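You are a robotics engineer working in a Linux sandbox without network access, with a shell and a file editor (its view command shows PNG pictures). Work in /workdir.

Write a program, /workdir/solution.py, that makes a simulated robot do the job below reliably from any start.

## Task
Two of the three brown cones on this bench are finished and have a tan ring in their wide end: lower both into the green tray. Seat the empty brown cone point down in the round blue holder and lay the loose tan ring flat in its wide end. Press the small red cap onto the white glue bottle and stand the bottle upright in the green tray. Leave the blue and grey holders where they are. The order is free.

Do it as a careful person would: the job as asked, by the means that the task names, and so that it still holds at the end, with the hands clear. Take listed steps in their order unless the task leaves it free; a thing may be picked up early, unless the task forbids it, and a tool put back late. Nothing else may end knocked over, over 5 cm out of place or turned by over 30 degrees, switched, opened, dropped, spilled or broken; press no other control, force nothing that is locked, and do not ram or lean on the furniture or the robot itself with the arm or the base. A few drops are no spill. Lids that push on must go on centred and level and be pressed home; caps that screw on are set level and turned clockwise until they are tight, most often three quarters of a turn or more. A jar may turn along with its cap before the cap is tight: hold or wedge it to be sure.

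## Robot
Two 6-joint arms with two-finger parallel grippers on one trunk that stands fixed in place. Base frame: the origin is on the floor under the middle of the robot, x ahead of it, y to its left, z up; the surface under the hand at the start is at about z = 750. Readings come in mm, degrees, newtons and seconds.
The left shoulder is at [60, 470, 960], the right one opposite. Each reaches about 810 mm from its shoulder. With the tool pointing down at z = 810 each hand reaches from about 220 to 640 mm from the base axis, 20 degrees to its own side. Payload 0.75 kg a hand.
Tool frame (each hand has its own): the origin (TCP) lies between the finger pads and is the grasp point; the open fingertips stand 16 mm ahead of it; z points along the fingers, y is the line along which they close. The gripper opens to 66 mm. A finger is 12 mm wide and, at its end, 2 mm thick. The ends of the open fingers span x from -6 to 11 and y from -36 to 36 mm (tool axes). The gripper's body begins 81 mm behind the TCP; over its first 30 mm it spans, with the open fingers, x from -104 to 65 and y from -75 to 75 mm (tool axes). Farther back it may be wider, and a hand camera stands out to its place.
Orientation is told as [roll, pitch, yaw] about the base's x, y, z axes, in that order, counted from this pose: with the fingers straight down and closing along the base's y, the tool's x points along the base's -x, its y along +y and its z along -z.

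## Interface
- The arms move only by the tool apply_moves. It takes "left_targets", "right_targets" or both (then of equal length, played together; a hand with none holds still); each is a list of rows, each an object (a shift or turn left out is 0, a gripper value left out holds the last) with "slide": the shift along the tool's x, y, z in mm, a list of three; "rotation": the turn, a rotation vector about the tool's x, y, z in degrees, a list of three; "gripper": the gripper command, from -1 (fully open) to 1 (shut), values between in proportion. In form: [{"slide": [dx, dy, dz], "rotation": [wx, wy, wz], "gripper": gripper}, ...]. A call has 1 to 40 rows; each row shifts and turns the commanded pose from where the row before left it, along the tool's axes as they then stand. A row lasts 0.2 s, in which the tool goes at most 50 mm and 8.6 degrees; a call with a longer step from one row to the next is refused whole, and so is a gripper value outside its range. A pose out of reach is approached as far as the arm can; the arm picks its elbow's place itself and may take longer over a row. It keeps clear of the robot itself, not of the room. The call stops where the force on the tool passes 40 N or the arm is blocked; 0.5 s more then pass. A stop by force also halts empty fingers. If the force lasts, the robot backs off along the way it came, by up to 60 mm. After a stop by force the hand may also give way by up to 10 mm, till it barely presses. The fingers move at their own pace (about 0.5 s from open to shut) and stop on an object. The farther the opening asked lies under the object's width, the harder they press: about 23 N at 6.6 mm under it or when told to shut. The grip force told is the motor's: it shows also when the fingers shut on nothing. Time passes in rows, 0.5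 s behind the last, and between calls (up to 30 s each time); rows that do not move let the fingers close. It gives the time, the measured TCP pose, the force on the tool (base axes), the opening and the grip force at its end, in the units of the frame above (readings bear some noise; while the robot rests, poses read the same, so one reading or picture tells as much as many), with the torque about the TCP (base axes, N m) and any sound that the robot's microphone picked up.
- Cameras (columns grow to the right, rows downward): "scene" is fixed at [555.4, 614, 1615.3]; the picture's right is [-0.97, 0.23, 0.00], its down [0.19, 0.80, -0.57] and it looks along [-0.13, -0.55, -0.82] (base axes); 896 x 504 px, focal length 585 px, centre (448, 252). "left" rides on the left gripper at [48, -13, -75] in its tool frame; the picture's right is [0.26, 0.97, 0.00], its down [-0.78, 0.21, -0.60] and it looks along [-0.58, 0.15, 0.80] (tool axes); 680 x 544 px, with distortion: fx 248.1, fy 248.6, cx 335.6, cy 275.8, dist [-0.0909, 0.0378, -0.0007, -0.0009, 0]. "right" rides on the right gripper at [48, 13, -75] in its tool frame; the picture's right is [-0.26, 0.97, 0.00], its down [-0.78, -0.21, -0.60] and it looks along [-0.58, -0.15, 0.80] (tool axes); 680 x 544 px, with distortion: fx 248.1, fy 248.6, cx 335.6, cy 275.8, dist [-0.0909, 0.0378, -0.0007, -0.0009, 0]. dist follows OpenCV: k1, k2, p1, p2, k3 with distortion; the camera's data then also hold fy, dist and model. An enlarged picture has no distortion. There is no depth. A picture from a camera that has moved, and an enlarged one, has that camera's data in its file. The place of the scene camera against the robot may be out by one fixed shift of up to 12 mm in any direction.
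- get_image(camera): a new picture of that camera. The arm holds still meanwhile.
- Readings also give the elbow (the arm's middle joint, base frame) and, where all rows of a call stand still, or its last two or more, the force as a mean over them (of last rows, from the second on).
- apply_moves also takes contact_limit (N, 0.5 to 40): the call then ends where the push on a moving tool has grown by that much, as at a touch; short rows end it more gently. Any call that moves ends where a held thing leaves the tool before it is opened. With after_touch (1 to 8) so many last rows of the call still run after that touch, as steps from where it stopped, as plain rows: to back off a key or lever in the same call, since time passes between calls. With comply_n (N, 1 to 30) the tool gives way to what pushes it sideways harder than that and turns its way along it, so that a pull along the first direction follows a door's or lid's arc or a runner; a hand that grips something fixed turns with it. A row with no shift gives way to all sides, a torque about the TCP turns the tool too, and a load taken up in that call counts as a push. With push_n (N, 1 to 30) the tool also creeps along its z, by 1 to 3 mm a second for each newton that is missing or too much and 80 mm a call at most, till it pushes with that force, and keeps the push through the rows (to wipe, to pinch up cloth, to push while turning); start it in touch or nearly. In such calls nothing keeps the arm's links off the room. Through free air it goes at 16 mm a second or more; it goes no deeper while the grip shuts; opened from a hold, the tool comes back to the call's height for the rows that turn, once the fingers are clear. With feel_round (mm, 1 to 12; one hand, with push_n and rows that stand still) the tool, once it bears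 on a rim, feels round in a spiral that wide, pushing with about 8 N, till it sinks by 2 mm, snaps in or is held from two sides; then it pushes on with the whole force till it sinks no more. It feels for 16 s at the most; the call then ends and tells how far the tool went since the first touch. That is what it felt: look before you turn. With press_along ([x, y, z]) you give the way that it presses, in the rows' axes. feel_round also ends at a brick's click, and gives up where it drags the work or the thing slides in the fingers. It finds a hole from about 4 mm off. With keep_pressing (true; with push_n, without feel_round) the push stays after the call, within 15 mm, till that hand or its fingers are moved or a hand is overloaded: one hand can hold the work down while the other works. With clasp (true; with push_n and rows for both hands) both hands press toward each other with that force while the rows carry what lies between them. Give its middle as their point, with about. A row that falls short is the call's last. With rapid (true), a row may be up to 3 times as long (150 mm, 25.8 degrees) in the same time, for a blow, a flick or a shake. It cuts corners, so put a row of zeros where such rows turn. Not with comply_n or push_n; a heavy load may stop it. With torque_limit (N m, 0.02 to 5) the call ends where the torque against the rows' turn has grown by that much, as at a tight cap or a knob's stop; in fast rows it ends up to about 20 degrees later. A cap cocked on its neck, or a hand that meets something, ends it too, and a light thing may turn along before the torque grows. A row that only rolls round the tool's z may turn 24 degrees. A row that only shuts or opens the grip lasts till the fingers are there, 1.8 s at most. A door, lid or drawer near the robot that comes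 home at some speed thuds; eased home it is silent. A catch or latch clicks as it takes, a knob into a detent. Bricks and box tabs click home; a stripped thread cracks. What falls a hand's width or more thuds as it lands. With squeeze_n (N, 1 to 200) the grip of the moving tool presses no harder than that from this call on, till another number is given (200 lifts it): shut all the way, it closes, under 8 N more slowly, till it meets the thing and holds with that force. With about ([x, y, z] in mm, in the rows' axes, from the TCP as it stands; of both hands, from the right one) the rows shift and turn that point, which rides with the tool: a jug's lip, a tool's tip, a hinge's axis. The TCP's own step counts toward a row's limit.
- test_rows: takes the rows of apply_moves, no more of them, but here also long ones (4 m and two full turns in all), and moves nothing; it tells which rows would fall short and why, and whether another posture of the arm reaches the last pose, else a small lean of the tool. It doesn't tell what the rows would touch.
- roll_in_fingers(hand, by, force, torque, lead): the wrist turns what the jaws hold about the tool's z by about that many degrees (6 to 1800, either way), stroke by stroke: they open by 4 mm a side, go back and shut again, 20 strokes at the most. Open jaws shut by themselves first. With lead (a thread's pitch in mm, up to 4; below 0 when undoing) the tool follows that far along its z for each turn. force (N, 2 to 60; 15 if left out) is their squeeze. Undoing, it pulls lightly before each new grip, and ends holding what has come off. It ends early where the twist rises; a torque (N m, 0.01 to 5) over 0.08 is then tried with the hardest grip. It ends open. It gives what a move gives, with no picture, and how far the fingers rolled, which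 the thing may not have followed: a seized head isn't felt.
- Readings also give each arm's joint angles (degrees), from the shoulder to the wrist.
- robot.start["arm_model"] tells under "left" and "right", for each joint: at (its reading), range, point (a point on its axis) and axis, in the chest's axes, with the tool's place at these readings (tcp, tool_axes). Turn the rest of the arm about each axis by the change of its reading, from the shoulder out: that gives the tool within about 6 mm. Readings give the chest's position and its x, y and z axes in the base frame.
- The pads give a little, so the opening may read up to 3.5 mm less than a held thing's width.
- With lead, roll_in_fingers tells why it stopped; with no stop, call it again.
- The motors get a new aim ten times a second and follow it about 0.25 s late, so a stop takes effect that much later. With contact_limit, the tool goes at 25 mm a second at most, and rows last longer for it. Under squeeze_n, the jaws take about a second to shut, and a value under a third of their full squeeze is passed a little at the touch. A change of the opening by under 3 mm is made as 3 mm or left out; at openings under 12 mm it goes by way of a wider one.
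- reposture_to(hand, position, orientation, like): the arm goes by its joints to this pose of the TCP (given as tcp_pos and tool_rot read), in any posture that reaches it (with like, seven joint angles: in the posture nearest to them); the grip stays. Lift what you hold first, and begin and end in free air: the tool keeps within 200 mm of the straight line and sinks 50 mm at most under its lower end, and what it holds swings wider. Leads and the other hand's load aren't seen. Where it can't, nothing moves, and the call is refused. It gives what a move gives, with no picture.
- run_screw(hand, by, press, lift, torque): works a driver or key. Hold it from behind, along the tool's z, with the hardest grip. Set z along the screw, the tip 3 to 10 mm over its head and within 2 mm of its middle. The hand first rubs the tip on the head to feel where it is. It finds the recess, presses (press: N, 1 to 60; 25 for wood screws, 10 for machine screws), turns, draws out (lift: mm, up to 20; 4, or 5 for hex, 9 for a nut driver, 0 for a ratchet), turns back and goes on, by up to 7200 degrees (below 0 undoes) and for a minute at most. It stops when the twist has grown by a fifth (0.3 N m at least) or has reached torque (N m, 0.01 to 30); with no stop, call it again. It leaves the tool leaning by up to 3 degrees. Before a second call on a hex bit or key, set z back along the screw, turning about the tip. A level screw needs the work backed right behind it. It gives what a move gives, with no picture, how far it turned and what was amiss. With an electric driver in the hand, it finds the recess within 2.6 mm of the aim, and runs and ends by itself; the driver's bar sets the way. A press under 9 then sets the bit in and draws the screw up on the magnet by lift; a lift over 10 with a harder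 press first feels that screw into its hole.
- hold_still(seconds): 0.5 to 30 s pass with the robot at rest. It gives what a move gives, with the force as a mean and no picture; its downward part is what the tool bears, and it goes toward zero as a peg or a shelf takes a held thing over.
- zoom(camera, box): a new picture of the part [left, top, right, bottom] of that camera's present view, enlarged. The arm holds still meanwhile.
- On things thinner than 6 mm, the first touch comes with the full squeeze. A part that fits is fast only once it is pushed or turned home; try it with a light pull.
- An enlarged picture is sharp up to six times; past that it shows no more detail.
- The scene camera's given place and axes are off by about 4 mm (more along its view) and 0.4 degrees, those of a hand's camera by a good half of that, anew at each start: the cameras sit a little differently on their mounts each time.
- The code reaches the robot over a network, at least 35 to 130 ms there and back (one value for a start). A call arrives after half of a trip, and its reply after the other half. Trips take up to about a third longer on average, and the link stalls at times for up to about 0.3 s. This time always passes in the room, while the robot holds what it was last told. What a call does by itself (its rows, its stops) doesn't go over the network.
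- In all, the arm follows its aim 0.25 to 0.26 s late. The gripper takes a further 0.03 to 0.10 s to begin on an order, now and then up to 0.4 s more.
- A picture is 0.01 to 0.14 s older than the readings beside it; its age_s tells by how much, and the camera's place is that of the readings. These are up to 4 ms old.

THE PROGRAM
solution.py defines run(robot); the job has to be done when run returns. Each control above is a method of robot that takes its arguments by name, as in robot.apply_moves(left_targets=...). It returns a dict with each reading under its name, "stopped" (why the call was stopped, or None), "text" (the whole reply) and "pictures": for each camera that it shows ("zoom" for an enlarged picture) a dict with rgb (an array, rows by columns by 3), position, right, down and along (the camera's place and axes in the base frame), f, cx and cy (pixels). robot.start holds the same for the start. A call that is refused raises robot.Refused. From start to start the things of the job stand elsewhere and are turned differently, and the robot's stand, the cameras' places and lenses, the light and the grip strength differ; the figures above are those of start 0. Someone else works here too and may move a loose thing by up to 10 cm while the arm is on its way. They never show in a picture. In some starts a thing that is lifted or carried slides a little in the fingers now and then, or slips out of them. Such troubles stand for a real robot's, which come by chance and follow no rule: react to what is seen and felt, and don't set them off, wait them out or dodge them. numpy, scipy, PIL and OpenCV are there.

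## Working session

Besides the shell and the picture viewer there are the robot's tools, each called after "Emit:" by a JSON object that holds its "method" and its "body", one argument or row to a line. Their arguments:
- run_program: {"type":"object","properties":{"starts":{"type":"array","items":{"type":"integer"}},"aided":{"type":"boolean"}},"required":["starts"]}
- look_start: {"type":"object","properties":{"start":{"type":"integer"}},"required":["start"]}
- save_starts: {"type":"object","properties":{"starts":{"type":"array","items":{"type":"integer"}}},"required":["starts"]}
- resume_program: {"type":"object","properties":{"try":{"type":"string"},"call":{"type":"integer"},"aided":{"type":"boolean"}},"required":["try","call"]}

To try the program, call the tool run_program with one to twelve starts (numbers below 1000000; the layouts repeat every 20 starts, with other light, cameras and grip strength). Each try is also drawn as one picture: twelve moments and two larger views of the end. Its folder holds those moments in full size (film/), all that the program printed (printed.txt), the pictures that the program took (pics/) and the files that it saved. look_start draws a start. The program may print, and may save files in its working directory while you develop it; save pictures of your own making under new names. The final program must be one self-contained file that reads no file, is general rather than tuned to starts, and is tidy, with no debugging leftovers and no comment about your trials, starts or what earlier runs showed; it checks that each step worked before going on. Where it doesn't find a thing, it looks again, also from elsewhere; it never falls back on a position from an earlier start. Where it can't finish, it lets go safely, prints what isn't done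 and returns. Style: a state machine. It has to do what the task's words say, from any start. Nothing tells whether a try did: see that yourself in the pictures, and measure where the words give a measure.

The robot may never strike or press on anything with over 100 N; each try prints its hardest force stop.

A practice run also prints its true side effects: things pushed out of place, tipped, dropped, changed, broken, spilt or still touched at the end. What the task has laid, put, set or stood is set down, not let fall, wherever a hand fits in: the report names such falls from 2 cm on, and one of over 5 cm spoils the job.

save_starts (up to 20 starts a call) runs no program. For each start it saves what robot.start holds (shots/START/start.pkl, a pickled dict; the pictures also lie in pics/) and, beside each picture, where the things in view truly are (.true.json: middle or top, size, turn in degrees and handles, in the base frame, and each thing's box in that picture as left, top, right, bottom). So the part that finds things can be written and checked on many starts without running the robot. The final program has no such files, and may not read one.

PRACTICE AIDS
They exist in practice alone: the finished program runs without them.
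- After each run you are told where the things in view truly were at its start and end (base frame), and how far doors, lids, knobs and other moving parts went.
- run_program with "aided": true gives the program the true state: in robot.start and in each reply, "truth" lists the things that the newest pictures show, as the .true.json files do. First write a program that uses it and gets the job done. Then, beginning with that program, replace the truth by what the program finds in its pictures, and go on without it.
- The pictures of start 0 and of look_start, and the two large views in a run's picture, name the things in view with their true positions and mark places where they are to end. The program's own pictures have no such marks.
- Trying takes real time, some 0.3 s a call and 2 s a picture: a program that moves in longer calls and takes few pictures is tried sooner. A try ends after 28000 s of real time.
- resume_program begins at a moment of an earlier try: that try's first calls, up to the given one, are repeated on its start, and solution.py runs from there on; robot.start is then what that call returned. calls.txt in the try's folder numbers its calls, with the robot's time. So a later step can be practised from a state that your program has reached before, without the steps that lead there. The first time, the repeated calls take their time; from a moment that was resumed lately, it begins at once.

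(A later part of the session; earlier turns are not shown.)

```bash
cd /workdir; ls; wc -l src/*; cat build.py lib.py; cat src/a_geometry.py src/b_shapes.py
```

```text
D1.pkl
E.pkl
a1.py
a2.py
base.py
build.py
calib.py
d1.py
dev_survey.py
dims.py
f1.py
f2.py
f3.py
f4.py
f5.py
f6.py
lib.py
mont.py
old
pics
runs
shots
solution.py
src
start0
t8.py
t9.py
tab.py
watchdog.txt
  106 src/a_geometry.py
  215 src/b_shapes.py
  347 src/c_vision.py
  227 src/d_arm.py
  134 src/e_world.py
  114 src/f_plan.py
 1143 total
import sys,glob,ast
dev=sys.argv[1:] 
src=''.join(open(f).read() for f in sorted(glob.glob('/workdir/src/[a-y]_*.py')))
src=src.rstrip('\n')+'\n'
if dev:
    src="import os\nos.environ['OPENBLAS_NUM_THREADS']='1'\n"+src+'\n'+open('/workdir/watchdog.txt').read().replace('LIMIT',dev[0])+''.join(open(f).read() for f in dev[1:])
ast.parse(src); open('/workdir/solution.py','w').write(src); print(len(src.split('\n')),'lines')
import os
os.environ['OPENBLAS_NUM_THREADS']='1'; os.environ['OMP_NUM_THREADS']='1'
import glob,json,pickle,time,sys
for _f in sorted(glob.glob('/workdir/src/[a-y]_*.py')):
    exec(compile(open(_f).read(),_f,'exec'))
np.set_printoptions(precision=2,suppress=True,linewidth=190)
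def loadpic(p):
    c=json.load(open(p+'.json')); c['rgb']=np.ascontiguousarray(cv2.imread(p+'.png')[...,::-1]); return c
def draw(view,things,others=(),s=1):
    im=cv2.resize((255*(view.rgb/255.)**0.7).astype(np.uint8),None,fx=s,fy=s,interpolation=cv2.INTER_CUBIC)
    for t in things:
        o=Outline(view,t,list(things)+list(others)+view.blinds)
        if o.count<1: continue
        off,w=o.measure(4)
        for uv,d,ww in zip(o.uv,off,w):
            col=(0,255,0) if ww>0.4 and abs(d)<1.5 else (255,0,255)
            x,y=np.round((uv+0.5)*s-0.5).astype(int); im[max(y,0):y+2,max(x,0):x+2]=col
    return im
def truth_things(s):
    th={}
    for c in ['scene','left','right']:
        for t in json.load(open(f'/workdir/shots/{s%20}/pics/000_{c}.true.json'))['things']:
            th[(t['name'],tuple(t.get('centre',t.get('top'))))]=t
    out={}; by=[t['top'][1] for t in th.values() if t['name']=='blue cone holder'][0]
    for t in th.values():
        if 'centre' not in t: continue
        n={'finished cone':('cone',CONE),'brown cone':('empty cone',CONE),'green packing tray':('tray',TRAY),'tan ring':('ring',RING),'glue bottle':('bottle',BOTTLE),'glue bottle cap':('cap',CAP)}.get(t['name'])
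        if n is None: continue
        T=pose([*t['centre'][:2],t['foot_top_z'][0]],rot_z(t['yaw'])); name=n[0]
        if name=='cone':
            h='blue' if t['centre'][1]==by else 'grey'; name='first cone' if h=='blue' else 'second cone'
            out[h+' holder']=Thing(h+' holder',BLUE_HOLDER if h=='blue' else GREY_HOLDER,pose([*t['centre'][:2],750]))
        out[name]=Thing(name,n[1],T)
    return out
def tile(ims,cols,path,scale=1):
    if scale!=1: ims=[cv2.resize(i,None,fx=scale,fy=scale,interpolation=cv2.INTER_AREA) for i in ims]
    h=max(i.shape[0] for i in ims);w=max(i.shape[1] for i in ims)
    W=np.zeros((h*((len(ims)+cols-1)//cols),w*cols,3),np.uint8)
    for k,i in enumerate(ims): W[(k//cols)*h:(k//cols)*h+i.shape[0],(k%cols)*w:(k%cols)*w+i.shape[1]]=i
    cv2.imwrite(path,W[...,::-1])
import functools
import itertools

import cv2
import numpy as np
from scipy.spatial import ConvexHull
from scipy.spatial.transform import Rotation

# ---------------------------------------------------------------- geometry
# Lengths are in mm and angles in degrees. A pose is a 4 x 4 matrix.

BENCH_Z = 750.0
UP = np.array([0.0, 0.0, 1.0])
FINGERS_DOWN = np.diag([-1.0, 1.0, -1.0])


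def unit(v):
    return v / np.maximum(np.linalg.norm(v, axis=-1, keepdims=True), 1e-12)


def wrap(angle, period=360.0):
    return (angle + period / 2) % period - period / 2


def rot(axis, angle):
    """The turn about axis 0, 1 or 2; a stack of turns for an array of angles."""
    a, b = (axis + 1) % 3, (axis + 2) % 3
    R = np.zeros(np.shape(angle) + (3, 3))
    R[..., axis, axis] = 1
    R[..., a, a] = R[..., b, b] = np.cos(np.radians(angle))
    R[..., b, a] = np.sin(np.radians(angle))
    R[..., a, b] = -R[..., b, a]
    return R


rot_x, rot_y, rot_z = (functools.partial(rot, axis) for axis in range(3))


def from_rotvec(v):
    return cv2.Rodrigues(np.radians(np.asarray(v, float)))[0]


def to_rotvec(R):
    return Rotation.from_matrix(R).as_rotvec(degrees=True)


def pose(position=(0, 0, 0), R=np.eye(3)):
    T = np.zeros(np.broadcast_shapes(np.shape(position)[:-1], R.shape[:-2]) + (4, 4))
    T[..., :3, :3], T[..., :3, 3], T[..., 3, 3] = R, position, 1
    return T


def inverse(T):
    return pose(-T[:3, :3].T @ T[:3, 3], T[:3, :3].T)


def apply(T, points):
    return np.asarray(points, float) @ T[:3, :3].T + T[:3, 3]


def shifted(T, shift):
    return pose(T[..., :3, 3] + shift, T[..., :3, :3])


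def nudged(T, step, pivot=None):
    """T shifted by step[:3] and turned by the rotation vector step[3:] about the pivot."""
    pivot = T[:3, 3] if pivot is None else pivot
    R = from_rotvec(step[3:])
    return pose(pivot + R @ (T[:3, 3] - pivot) + step[:3], R @ T[:3, :3])


def difference(A, B):
    """The shift and rotation vector that take pose B to pose A."""
    return np.r_[A[:3, 3] - B[:3, 3], to_rotvec(A[:3, :3] @ B[:3, :3].T)]


def lever(pivot, axes=np.eye(3)):
    """Turns a small nudge about the pivot, given in these axes, into one about the base's origin."""
    return np.block([[axes, np.radians(np.cross(pivot, axes.T).T)], [np.zeros((3, 3)), axes]])


def between(A, B, mm, degrees):
    """Poses on the straight way from A (left out) to B, in steps no longer than those given."""
    d = difference(B, A)
    n = max(1, int(np.ceil(max(np.linalg.norm(d[:3]) / mm, np.linalg.norm(d[3:]) / degrees))))
    return [nudged(A, d * k / n) for k in range(1, n + 1)]


def bearing(v):
    return np.degrees(np.arctan2(v[1], v[0]))


def tilt(T):
    """How far the pose's z axis leans from the vertical."""
    return np.degrees(np.arccos(np.clip(T[2, 2], -1, 1)))


def level(heading):
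    return rot_z(heading)[:, 0]


def aim(heading, dip):
    """Tool axes with the jaws level and the fingers pointing along the heading, dip below level."""
    return rot_z(heading) @ rot_y(dip - 90) @ FINGERS_DOWN


# ---------------------------------------------------------------- shapes
# Each thing is a few convex parts, with its origin under its middle and z along its axis.


class Part:
    """A convex body."""

    def __init__(self, *loops):
        self.points = np.vstack(loops).astype(float)
        hull = ConvexHull(self.points)
        self.faces = self.points[hull.simplices]
        self.planes = np.unique(hull.equations.round(5), axis=0)
        self.centre = (self.points.max(0) + self.points.min(0)) / 2
        self.radius = np.linalg.norm(self.points - self.centre, axis=1).max()
        ends, sides = [], []
        for face, others in enumerate(hull.neighbors):
            for corner, other in enumerate(others):
                if other > face and hull.equations[face, :3] @ hull.equations[other, :3] < 1 - 1e-7:
                    ends.append(self.points[np.delete(hull.simplices[face], corner)])
                    sides.append(hull.equations[[face, other]])
        self.ends, self.sides = np.array(ends), np.array(sides)

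    def outline(self, eye):
        """The edges that bound the part as seen from the eye, and their outward directions."""
        facing = self.sides[..., :3] @ eye + self.sides[..., 3] > 0
        ends = self.ends[facing[:, 0] != facing[:, 1]]
        out = unit(np.cross(ends[:, 0] - eye, ends[:, 1] - eye))
        return ends, out * np.sign(((ends[:, 0] - self.centre) * out).sum(1))[:, None]

    def entry(self, eye, rays):
        """Where each ray from the eye enters the part, in ray lengths; infinite if it misses."""
        result = np.full(len(rays), np.inf)
        way = self.centre - eye
        near = way @ way - np.maximum(unit(rays) @ way, 0) ** 2 < self.radius ** 2
        if near.any():
            rate = rays[near] @ self.planes[:, :3].T
            rate[np.abs(rate) < 1e-9] = 1e-9
            t = -(self.planes[:, :3] @ eye + self.planes[:, 3]) / rate
            first, last = np.where(rate < 0, t, 0).max(1), np.where(rate > 0, t, np.inf).min(1)
            result[near] = np.where(first < last, first, np.inf)
        return result

    def gap(self, points, enough):
        """A lower bound of the distance to the nearest point, counted no farther than enough."""
        near = points[((points - self.centre) ** 2).sum(1) < (self.radius + enough) ** 2]
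        return (near @ self.planes[:, :3].T + self.planes[:, 3]).max(1).min(initial=enough)

    def skin(self, spacing, lids=True):
        """Points all over the surface; without lids, the level faces are left out."""
        found = []
        for face in self.faces:
            if lids or np.ptp(face[:, 2]) > 1e-6:
                n = int(np.linalg.norm(face - np.roll(face, 1, axis=0), axis=1).max() / spacing) + 1
                a, b = np.triu_indices(n + 1)
                found.append(np.c_[a, b - a, n - b] @ face / n)
        found = np.vstack(found)
        return found[np.unique((found / spacing).round(), axis=0, return_index=True)[1]]


def loop(radius, z, n=24):
    a = np.arange(n) * 2 * np.pi / n
    return np.c_[radius * np.cos(a), radius * np.sin(a), np.full(n, float(z))]


def rounded(half_x, half_y, corner, z):
    return np.array([np.array([sx * (half_x - corner), sy * (half_y - corner), z]) + corner * level(start + a)
                     for sx, sy, start in ((1, 1, 0), (-1, 1, 90), (-1, -1, 180), (1, -1, 270))
                     for a in (0, 22.5, 45, 67.5, 90)])


def bulged(corner, flat, corner_z, flat_z):
    """A hexagon whose sides bow a little."""
    corners = loop(corner, corner_z, 6)
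    points = []
    for k, t in itertools.product(range(6), (0, 0.25, 0.5, 0.75)):
        bow = (flat - corner * np.cos(np.pi / 6)) * level(60 * k + 30) + (flat_z - corner_z) * UP
        points.append((1 - t) * corners[k] + t * corners[(k + 1) % 6] + 4 * t * (1 - t) * bow)
    return np.array(points)


def box(xs, ys, zs):
    return np.array(list(itertools.product(xs, ys, zs)), float)


class Shape:
    """Convex parts of one colour, and the two ends of a hole through them if there is one."""

    def __init__(self, colour, parts, hole=(), walls=None):
        self.colour, self.parts, self.hole, self.walls = colour, parts, hole, walls
        self.points = np.vstack([part.points for part in parts])
        self.height = self.points[:, 2].max()
        self.centre = self.height / 2 * UP
        self.radius = np.linalg.norm(self.points - self.centre, axis=1).max()

    def cloud(self):
        if self.walls:
            return np.vstack([wall.skin(8, lids=False) for wall in self.walls])
        return np.vstack([part.skin(6) for part in self.parts])


HOLDER_PARTS = [Part(loop(39.8, 0, 32), loop(39.8, 6, 32)), Part(loop(28.5, 6, 32), loop(27.5, 50, 32))]
RING_RIM = bulged(32.2, 29.4, 15.2, 14.7)
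TRAY_FLOOR = np.array([114.0, 139.0, 4.0])

BLUE_HOLDER = Shape("blue", HOLDER_PARTS)
GREY_HOLDER = Shape("grey", HOLDER_PARTS)
CONE = Shape("brown", [Part(loop(2.3, 0, 6), loop(39.9, 97.4, 6))])
RING = Shape("tan", [Part(RING_RIM, RING_RIM - 1.5 * UP, loop(16, 0))], hole=(loop(7.7, 0), loop(7.7, 2.5)))
CAP = Shape("red", [Part(loop(6.2, 0, 16), loop(6.0, 10, 16), loop(4.8, 30, 16), loop(3.2, 32.5, 16))])
BOTTLE = Shape("white", [
    Part(rounded(15.3, 9.5, 9, 0), rounded(16.8, 11, 10.5, 3), rounded(16.8, 11, 10.5, 42),
         rounded(15.3, 9.8, 9.5, 52), loop(6.8, 61, 16)),
    Part(loop(7.6, 63, 16), loop(7.6, 72, 16), loop(3.8, 77, 16)),
    Part(loop(3.8, 77, 12), loop(1.2, 108, 12))])
TRAY = Shape("green", [Part(rounded(129.8, 154.8, 20, 49.2), rounded(129.8, 154.8, 20, 44.9)),
                       Part(rounded(113, 142.7, 12, 0), rounded(117, 146.7, 12, 44.9))],
             walls=[Part(rounded(*half, 5, 0), rounded(*half, 5, 50)) for half in (TRAY_FLOOR[:2], (129, 154))])

# The hand, in the tool frame. A finger is given from its pad outward.
BLADE_POINTS = np.vstack([box((-0.7, 9.0), (0, 1.6), (16.3,)),
                          [[-16.5, 4.1, -30], [21.4, 4.1, -30], [17.6, 24, -30], [-8, 24, -30]]])
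KNUCKLE_POINTS = np.vstack([[[-15.5, 3, -26], [21.5, 3, -26], [20, 24, -26], [20, 42, -36]],
                            box((31,), (3, 42), (-42,)), box((-26, 35), (3, 42), (-54, -81))])
BLADES = {side: Shape("black", [Part(BLADE_POINTS * [1, side, 1])]) for side in (1, -1)}
KNUCKLES = {side: Shape("black", [Part(KNUCKLE_POINTS * [1, side, 1])]) for side in (1, -1)}
PALM = Shape("black", [Part(box((-36, 15), (-75, 75), (-66, -125))),
                       Part(box((-106, -36), (-26, 26), (-72, -135)))])
WRIST = Shape("black", [Part(box((15, 68), (-40, 40), (-64, -111))),
                        Part(box((15, 36), (-75, 75), (-76, -125))),
                        Part(box((-35, 35), (-45, 45), (-111, -235)))])
LINK = Shape("black", [Part(box((-45, 45), (-50, 50), (-40, 340)))])
PLATFORM = Part(box((-300, 195), (-600, 600), (780, 838)))


class Body:
    """Something with an uncertain pose: on its own, or riding on a carrier."""

    centre = np.zeros(3)

    def __init__(self, local, carrier=None):
        self.local, self.carrier = local, carrier

    @property
    def T(self):
        return self.local if self.carrier is None else self.carrier.T @ self.local

    @property
    def position(self):
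        return self.T[:3, 3]

    @property
    def middle(self):
        return apply(self.T, self.centre)

    def ride(self, carrier):
        self.local = self.T if carrier is None else inverse(carrier.T) @ self.T
        self.carrier = carrier

    def levers(self):
        """How the pose moves with a correction of this body and of each of its carriers."""
        if self.carrier is None:
            return {self: lever(self.middle)}
        return {self: lever(self.middle, self.carrier.T[:3, :3]), **self.carrier.levers()}

    def correct(self, step):
        self.local = nudged(self.local, step, apply(self.local, self.centre))


class Thing(Body):
    """A shape at a pose, with the share of its outline last in sight and how well that fitted."""

    def __init__(self, name, shape, local, carrier=None):
        super().__init__(local, carrier)
        self.name, self.shape, self.centre = name, shape, shape.centre
        self.seen = self.quality = 0.0

    def at(self, T):
        return Thing(self.name, self.shape, T)


class Belief:
    """One covariance for the errors of all cameras, arms and things."""

    def __init__(self):
        self.covariance = np.zeros((0, 0))
        self.spans = {}

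    def restart(self, owner, slack):
        if owner not in self.spans:
            self.spans[owner] = slice(len(self.covariance), len(self.covariance) + len(slack))
            self.covariance = np.pad(self.covariance, (0, len(slack)))
        self.covariance[self.spans[owner], :] = self.covariance[:, self.spans[owner]] = 0
        self.loosen(owner, slack)

    def loosen(self, owner, slack):
        self.covariance[self.spans[owner], self.spans[owner]] += np.diag(np.square(slack) + 1e-6)

    def levers(self, body):
        matrix = np.zeros((6, len(self.covariance)))
        for owner, part in body.levers().items():
            if owner in self.spans:
                matrix[:, self.spans[owner]] = part
        return matrix

    def correct(self, step):
        for owner, span in self.spans.items():
            owner.correct(step[span])

    def doubt(self, body, other):
        """How far, in mm, the body's middle may be out as seen from the other body."""
        matrix = (np.linalg.inv(lever(body.middle)) @ (self.levers(body) - self.levers(other)))[:3]
        return np.sqrt(np.linalg.eigvalsh(matrix @ self.covariance @ matrix.T)[-1])
```

```bash
cd /workdir; cat src/c_vision.py
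```

```text
# ---------------------------------------------------------------- vision

# Ranges of log(red / green), log(blue / green) and log brightness, all against the bench top.
COLOURS = {
    "brown": ((0.16, 0.95), (-0.28, 0.35), (-3.4, -0.45)),
    "tan": ((0.10, 0.55), (-0.85, -0.13), (-1.9, 0.35)),
    "blue": ((-1.2, -0.14), (0.25, 1.1), (-2.6, 0.2)),
    "green": ((-1.5, -0.30), (-0.55, 0.02), (-2.6, 0.4)),
    "red": ((0.85, 3.0), (-0.5, 0.6), (-3.0, 0.0)),
    "grey": ((-0.2, 0.08), (-0.03, 0.25), (-1.7, -0.15)),
    "white": ((-0.12, 0.16), (-0.06, 0.28), (-1.0, 0.7)),
    "black": ((-0.35, 0.2), (-0.3, 0.5), (-5.0, -0.9)),
}
COLOUR_SOFTNESS = (0.07, 0.07, 0.3)
PALE = ("white", "grey")


def sample(image, uv):
    uv = np.asarray(uv, np.float32)
    flat = uv.reshape(len(uv), -1, 2)
    values = cv2.remap(image, flat, None, cv2.INTER_LINEAR, borderMode=cv2.BORDER_REPLICATE)
    return values.reshape(uv.shape[:-1] + image.shape[2:])


def bench_colour(rgb):
    """The colour of the pale bench top, which fills much of any overview."""
    pixels = cv2.blur(rgb, (5, 5))[::3, ::3].reshape(-1, 3).astype(float) + 1
    tint = np.log(pixels / pixels[:, 1:2])
    pale = ((np.abs(tint[:, 0]) < 0.2) & (np.abs(tint[:, 2] + 0.08) < 0.25)
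            & (pixels[:, 1] > 90) & (pixels.max(1) < 235))
    if pale.sum() < 200:
        return np.array([160.0, 165.0, 150.0])
    return np.exp(np.median(tint[pale], axis=0)) * np.percentile(pixels[pale, 1], 60)


def camera_pose(picture):
    axes = np.c_[picture["right"], picture["down"], picture["along"]]
    return pose(picture["position"], Rotation.from_matrix(axes).as_matrix())


class View:
    """A picture and the camera that took it. Blinds are things that only hide others."""

    def __init__(self, picture, camera, white, blinds=()):
        self.camera, self.blinds = camera, list(blinds)
        self.f = np.array([picture["f"], picture.get("fy", picture["f"])])
        self.c = np.array([picture["cx"], picture["cy"]])
        self.dist = np.array(picture.get("dist", np.zeros(5)), float)
        self.rgb = picture["rgb"]
        self.size = np.array(self.rgb.shape[1::-1])
        balanced = (cv2.GaussianBlur(self.rgb.astype(np.float32), (0, 0), 0.7) + 1.5) / white.astype(np.float32)
        self.tone = np.sqrt(balanced)
        logs = np.log(balanced)
        self.features = (logs[..., 0] - logs[..., 1], logs[..., 2] - logs[..., 1], logs[..., 1])
        self.maps = {}

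    def likeness(self, colour, blur=0):
        """For each pixel, from 0 to 1, how well it fits the colour."""
        if (colour, blur) not in self.maps:
            if blur:
                result = cv2.GaussianBlur(self.likeness(colour), (0, 0), blur)
            else:
                result = np.ones(self.rgb.shape[:2], np.float32)
                for value, (low, high), soft in zip(self.features, COLOURS[colour], COLOUR_SOFTNESS):
                    result *= np.clip(np.minimum(value - low, high - value) / soft + 0.5, 0, 1)
            self.maps[colour, blur] = result
        return self.maps[colour, blur]

    def project(self, points):
        """Pixels of the points, and which of them lie in the picture."""
        q = apply(inverse(self.camera.T), points)
        x, y = (q[..., k] / np.maximum(q[..., 2], 1.0) for k in (0, 1))
        r2 = x * x + y * y
        k1, k2, p1, p2 = self.dist[:4]
        near = np.minimum(r2, 3.0)
        radial = 1 + k1 * near + k2 * near ** 2
        u = (x * radial + 2 * p1 * x * y + p2 * (r2 + 2 * x * x)) * self.f[0] + self.c[0]
        v = (y * radial + 2 * p2 * x * y + p1 * (r2 + 2 * y * y)) * self.f[1] + self.c[1]
        inside = (q[..., 2] > 10) & (r2 < 3.0) & (u > 3) & (v > 3) & (u < self.size[0] - 4) & (v < self.size[1] - 4)
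        return np.stack([u, v], -1), inside

    def pixel(self, point):
        """The size of a pixel at the point, in mm."""
        return np.linalg.norm(point - self.camera.position, axis=-1) / self.f[0]

    def covers(self, thing):
        way = apply(inverse(self.camera.T), thing.middle)
        return (np.abs(way[:2]) - 1.6 * thing.shape.radius < 0.6 * self.size / self.f * way[2]).all()


def spread(ends, out, spacing):
    """Evenly spaced points on the edges, each with its edge's outward direction."""
    reach = np.r_[0, np.cumsum(np.linalg.norm(ends[:, 1] - ends[:, 0], axis=1))]
    n = int(np.clip(reach[-1] / spacing, 8, 160))
    at = (np.arange(n) + 0.5) * reach[-1] / n
    k = np.searchsorted(reach, at) - 1
    t = ((at - reach[k]) / (reach[k + 1] - reach[k]))[:, None]
    return ends[k, 0] * (1 - t) + ends[k, 1] * t, out[k]


def silhouette(shape, eye, spacing):
    """Points on the edges that bound the shape and its hole, with directions off the shape."""
    points, outs = [np.zeros((0, 3))], [np.zeros((0, 3))]
    for part in shape.parts:
        ends, out = part.outline(eye)
        if len(ends):
            p, out = spread(ends, out, spacing)
            free = np.ones(len(p), bool)
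            for other in shape.parts:
                if other is not part:
                    free &= np.isinf(other.entry(eye, p + 0.3 * out - eye))
            points.append(p[free])
            outs.append(out[free])
    for rim, other in zip(shape.hole, shape.hole[::-1]):
        ends = np.stack([rim, np.roll(rim, -1, axis=0)], axis=1)
        out = unit(np.cross(ends[:, 0] - eye, ends[:, 1] - eye))
        out *= np.sign(((rim.mean(0) - rim) * out).sum(1))[:, None]
        p, out = spread(ends, out, spacing / 2)
        across = eye + (p - eye) * (other[0, 2] - eye[2]) / (rim[0, 2] - eye[2] + 1e-9)
        free = np.linalg.norm(across[:, :2], axis=1) < np.linalg.norm(other[0, :2])
        points.append(p[free])
        outs.append(out[free])
    return np.vstack(points), np.vstack(outs)


class Outline:
    """Points on a thing's outline that the view should show, given what else is there."""

    def __init__(self, view, thing, others=()):
        self.view, self.colour = view, thing.shape.colour
        self.eye, T = view.camera.position, thing.T
        points, outs = silhouette(thing.shape, apply(inverse(T), self.eye), max(2.5 * view.pixel(thing.middle), 1.0))
        self.total = max(len(points), 1)
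        points, outs = apply(T, points), outs @ T[:3, :3].T
        keep = view.project(points)[1]
        keep[keep] = ~self.hidden(points[keep], outs[keep], [o for o in others if o is not thing])
        self.points, outs = points[keep], outs[keep]
        self.count = len(self.points)
        uv = view.project(self.points + 0.1 * np.eye(4, 3)[:, None])[0]
        self.uv, self.slope = uv[3], np.moveaxis(uv[:3] - uv[3], 0, -1) / 0.1
        along = np.einsum("nij,nj->ni", self.slope, np.cross(outs, self.points - self.eye))
        normal = unit(along[:, ::-1] * [1, -1])
        self.normal = normal * np.sign(np.einsum("ni,nij,nj->n", normal, self.slope, outs))[:, None]
        self.pixels_per_mm = np.linalg.norm(np.einsum("ni,nij->nj", self.normal, self.slope), axis=1)

    def hidden(self, points, outs, others):
        hidden = np.zeros(len(points), bool)
        margin = 2.0 * self.view.pixel(points)[:, None] * outs
        probes = np.vstack([points + margin, points - margin])
        rays = unit(probes - self.eye)
        for other in others:
            way = other.middle - self.eye
            if (way @ way - np.maximum(rays @ way, 0) ** 2 < other.shape.radius ** 2).any():
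                back = inverse(other.T)
                eye = apply(back, self.eye)
                limit = np.inf if other.shape.colour == self.colour else 1.0
                for part in other.shape.parts:
                    hidden |= (part.entry(eye, apply(back, probes) - eye) < limit).reshape(2, -1).any(0)
        return hidden

    def flow(self):
        """How each point moves in the picture with a small nudge about the base's origin."""
        return np.concatenate([self.slope, np.radians(np.cross(self.points[:, None], self.slope))], axis=2)

    def measure(self, reach):
        """How far outward the true edge lies at each point, and how sure that is."""
        offsets = np.arange(-reach - 3, reach + 3.1, 0.5)
        uv = self.uv[:, None] + offsets[:, None] * self.normal[:, None]
        sideways = self.normal[:, None, ::-1] * [1, -1]
        tone = sum(sample(self.view.tone, uv + k * sideways) for k in (-1, 0, 1)) / 3
        like = sample(self.view.likeness(self.colour), uv)
        step = np.linalg.norm(tone[:, 7:-5] - tone[:, 5:-7], axis=-1)
        inner = np.maximum(like[:, 3:-11], like[:, 1:-13])
        outer = np.minimum(like[:, 11:-3], like[:, 13:-1])
        if self.colour in PALE:
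            trust, faint = 0.25 + 0.75 * inner, 0.02
        else:
            trust, faint = inner * (1 - 0.85 * outer), 0.04
        offsets, before, at, after = offsets[7:-7], step[:, :-2], step[:, 1:-1], step[:, 2:]
        worth = trust * at ** 2 / (at ** 2 + faint ** 2) * (at >= before) * (at > after)
        liking = worth * (at + 0.02) ** 0.3 * np.exp(-0.5 * (offsets / reach) ** 2)
        peaks = offsets + 0.5 * np.clip(0.5 * (after - before) / np.maximum(2 * at - before - after, 1e-6), -0.5, 0.5)
        best = np.arange(self.count), liking.argmax(1)
        return peaks[best], worth[best]

    def agreement(self):
        """From 0 to 1, how well the picture bears the outline out."""
        if self.count < 8:
            return 0.0
        offset, worth = self.measure(4)
        return float(np.mean(np.minimum(1.5 * worth, 1) * np.exp(-(offset / (1 + 0.5 * self.pixels_per_mm)) ** 4)))


class Fit:
    """Corrects a belief so that the outlines of some things meet the edges in one view."""

    def __init__(self, belief, view, things, others):
        self.belief, self.view, self.things = belief, view, list(things)
        self.others = self.things + [o for o in others if o not in self.things] + view.blinds
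        self.before = [(owner, dict(vars(owner))) for owner in belief.spans]
        self.root = np.linalg.cholesky(belief.covariance)
        self.moved = np.zeros(len(self.root))
        self.remaining = np.eye(len(self.root))

    def outlines(self):
        """Each outline in sight, with how its points move for each unit of the belief's doubt."""
        camera = self.belief.levers(self.view.camera)
        for thing in self.things:
            outline = Outline(self.view, thing, self.others)
            if outline.count >= 8:
                yield outline, outline.flow() @ ((self.belief.levers(thing) - camera) @ self.root)

    def step(self, step):
        self.moved += step
        self.belief.correct(self.root @ step)

    def search(self):
        """Lays the outlines roughly on their colours, where the doubt is too wide for edges."""
        found = [(o, flow, slice(None, None, max(1, o.count // 36))) for o, flow in self.outlines()
                 if o.colour not in PALE + ("black",)]
        if not found:
            return
        flows = np.vstack([np.vstack(flow[some]) for _, flow, some in found])
        sizes, ways = np.linalg.svd(flows / np.sqrt(len(flows) / 2), full_matrices=False)[1:]
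        ways, random = ways[:6], np.random.default_rng(0)
        mean, scatter = np.zeros(6), 1.2 * np.eye(6)
        for blur in (8, 5, 3, 2, 2):
            if sizes[0] < max(blur, 3):
                continue
            tries = mean + random.standard_normal((800, 6)) @ scatter.T
            tries[0] = mean
            score = -0.01 * ((tries + ways @ self.moved) ** 2).sum(1)
            for outline, flow, some in found:
                uv = outline.uv[some] + np.moveaxis(flow[some] @ ways.T @ tries.T, -1, 0)
                like, depth = self.view.likeness(outline.colour, blur), 0.8 * blur * outline.normal[some]
                contrast = sample(like, uv - depth) - sample(like, uv + depth)
                score += contrast.mean(1) * min(1.0, outline.count / 40)
            best = tries[np.argsort(-score)[:32]]
            mean = best[:8].mean(0)
            scatter = 1.2 * np.linalg.cholesky(np.cov(best.T) + 1e-4 * np.eye(6))
        self.step(mean @ ways)

    def refine(self, reaches=(10, 6, 4, 3)):
        """Robust least squares. Each outline may also swell and shift a little, as no model is exact."""
        n = len(self.moved)
        for reach in reaches:
            found = list(self.outlines())
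            if not found:
                break
            rows, offsets, worths, noises = [], [], [], []
            for k, (outline, flow) in enumerate(found):
                noise = 0.4 + 0.2 * outline.pixels_per_mm
                own = np.zeros((outline.count, len(found), 3))
                own[:, k] = noise[:, None] * np.c_[np.ones(outline.count), 0.5 * outline.normal]
                rows.append(np.c_[np.einsum("ni,nij->nj", outline.normal, flow), own.reshape(outline.count, -1)])
                offset, worth = outline.measure(reach)
                offsets.append(offset)
                worths.append(worth * min(1.0, 20.0 / outline.count))
                noises.append(noise)
            J, offset, worth, noise = (np.concatenate(x) for x in (rows, offsets, worths, noises))
            step, moved = np.zeros(J.shape[1]), np.r_[self.moved, np.zeros(3 * len(found))]
            for width in (reach, reach / 2, reach / 3, reach / 4):
                weight = worth / noise ** 2 / (1 + ((offset - J @ step) / np.maximum(width, noise)) ** 2) ** 2
                information = J.T @ (J * weight[:, None]) + np.eye(len(step))
                step = np.linalg.solve(information, J.T @ (weight * offset) - moved)
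            self.remaining = np.linalg.inv(information)[:n, :n]
            self.step(step[:n])
        for thing in self.things:
            outline = Outline(self.view, thing, self.others)
            thing.seen, thing.quality = outline.count / outline.total, outline.agreement()

    def keep(self):
        covariance = self.root @ self.remaining @ self.root.T
        self.belief.covariance = (covariance + covariance.T) / 2 + 1e-9 * np.eye(len(covariance))

    def undo(self):
        for owner, state in self.before:
            vars(owner).update(state, **{key: vars(owner)[key] for key in ("seen", "quality") if key in state})


def unexplained(view, colour, others):
    """The colour's likeness, without what known things account for."""
    like = view.likeness(colour).copy()
    for other in others:
        if other.shape.colour == colour or (colour == "tan" and other.shape is CONE):
            for part in other.shape.parts:
                uv, inside = view.project(apply(other.T, part.points))
                if inside.any():
                    corners = np.clip(uv, -5000, 5000).round().astype(np.int32)
                    cv2.fillConvexPoly(like, cv2.convexHull(corners), 0.0)
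    return like


def hunches(view, thing, others, rests, low, high):
    """Poses, best first, at which the thing's outline would fall on edges of its colour."""
    shape = thing.shape
    step = max(2.5, shape.radius / 15)
    grid = step * (box(range(20), range(20), (9.5,)) - 9.5)
    corners = box(*[(-10 * step - shape.radius / 2, 10 * step + shape.radius / 2)] * 2, (0, shape.height))
    like = unexplained(view, shape.colour, others)
    found, blurred = [], {}
    for x, y in itertools.product(*(np.arange(a + 10 * step, b + 10 * step, 20 * step) for a, b in zip(low, high))):
        anchor = np.array([x, y, BENCH_Z])
        uv, inside = view.project(anchor + np.r_[corners, grid[::21]])
        if not inside.any():
            continue
        (left, top), (right, bottom) = np.clip([uv.min(0), uv.max(0)], 0, view.size).astype(int)
        if like[top:bottom, left:right].sum() * view.pixel(anchor) ** 2 < 0.1 * shape.radius ** 2:
            continue
        blur = int(np.clip(round(0.5 * step / view.pixel(anchor)), 1, 8))
        if blur not in blurred:
            blurred[blur] = cv2.GaussianBlur(np.dstack([like, view.tone]), (0, 0), 0.8 * blur)
        for rest in rests:
            outline = Outline(view, thing.at(shifted(rest, anchor)))
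            if outline.count < 8:
                continue
            some = slice(None, None, max(1, outline.count // 28))
            uv, inside = view.project(outline.points[some] + grid[:, None])
            inner, outer = (sample(blurred[blur], uv + side * blur * outline.normal[some]) for side in (-1.3, 1.3))
            if shape.colour in PALE:
                edge = ((inner - outer)[..., 1:] ** 2).sum(-1)
                contrast = inner[..., 0] * edge / (edge + 0.05 ** 2)
            else:
                contrast = inner[..., 0] - outer[..., 0]
            score = (contrast * inside).mean(1) * np.sqrt(outline.count / outline.total)
            found.append((score.max(), shifted(rest, anchor + grid[score.argmax()])))
    return [T for score, T in sorted(found, key=lambda item: -item[0]) if score > 0.08]


def merit(thing):
    return thing.quality * min(1.0, 0.4 + thing.seen) * (thing.seen > 0.2)


def detect(view, thing, others, rests, low, high):
    """The thing at the pose that fits the view best, between two corners of the bench; or None."""
    others = [o for o in others if o is not thing]
    tried = []
    for T in hunches(view, thing, others, rests, low, high)[:8]:
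        trial, belief = thing.at(T), Belief()
        belief.restart(trial, [0.15 * thing.shape.radius + 3] * 2 + [2, 0.5, 0.5, 12])
        Fit(belief, view, [trial], others).refine((6, 4, 3))
        tried.append(trial)
        if merit(trial) > 0.9:
            break
    return max(tried, key=merit, default=None)
```

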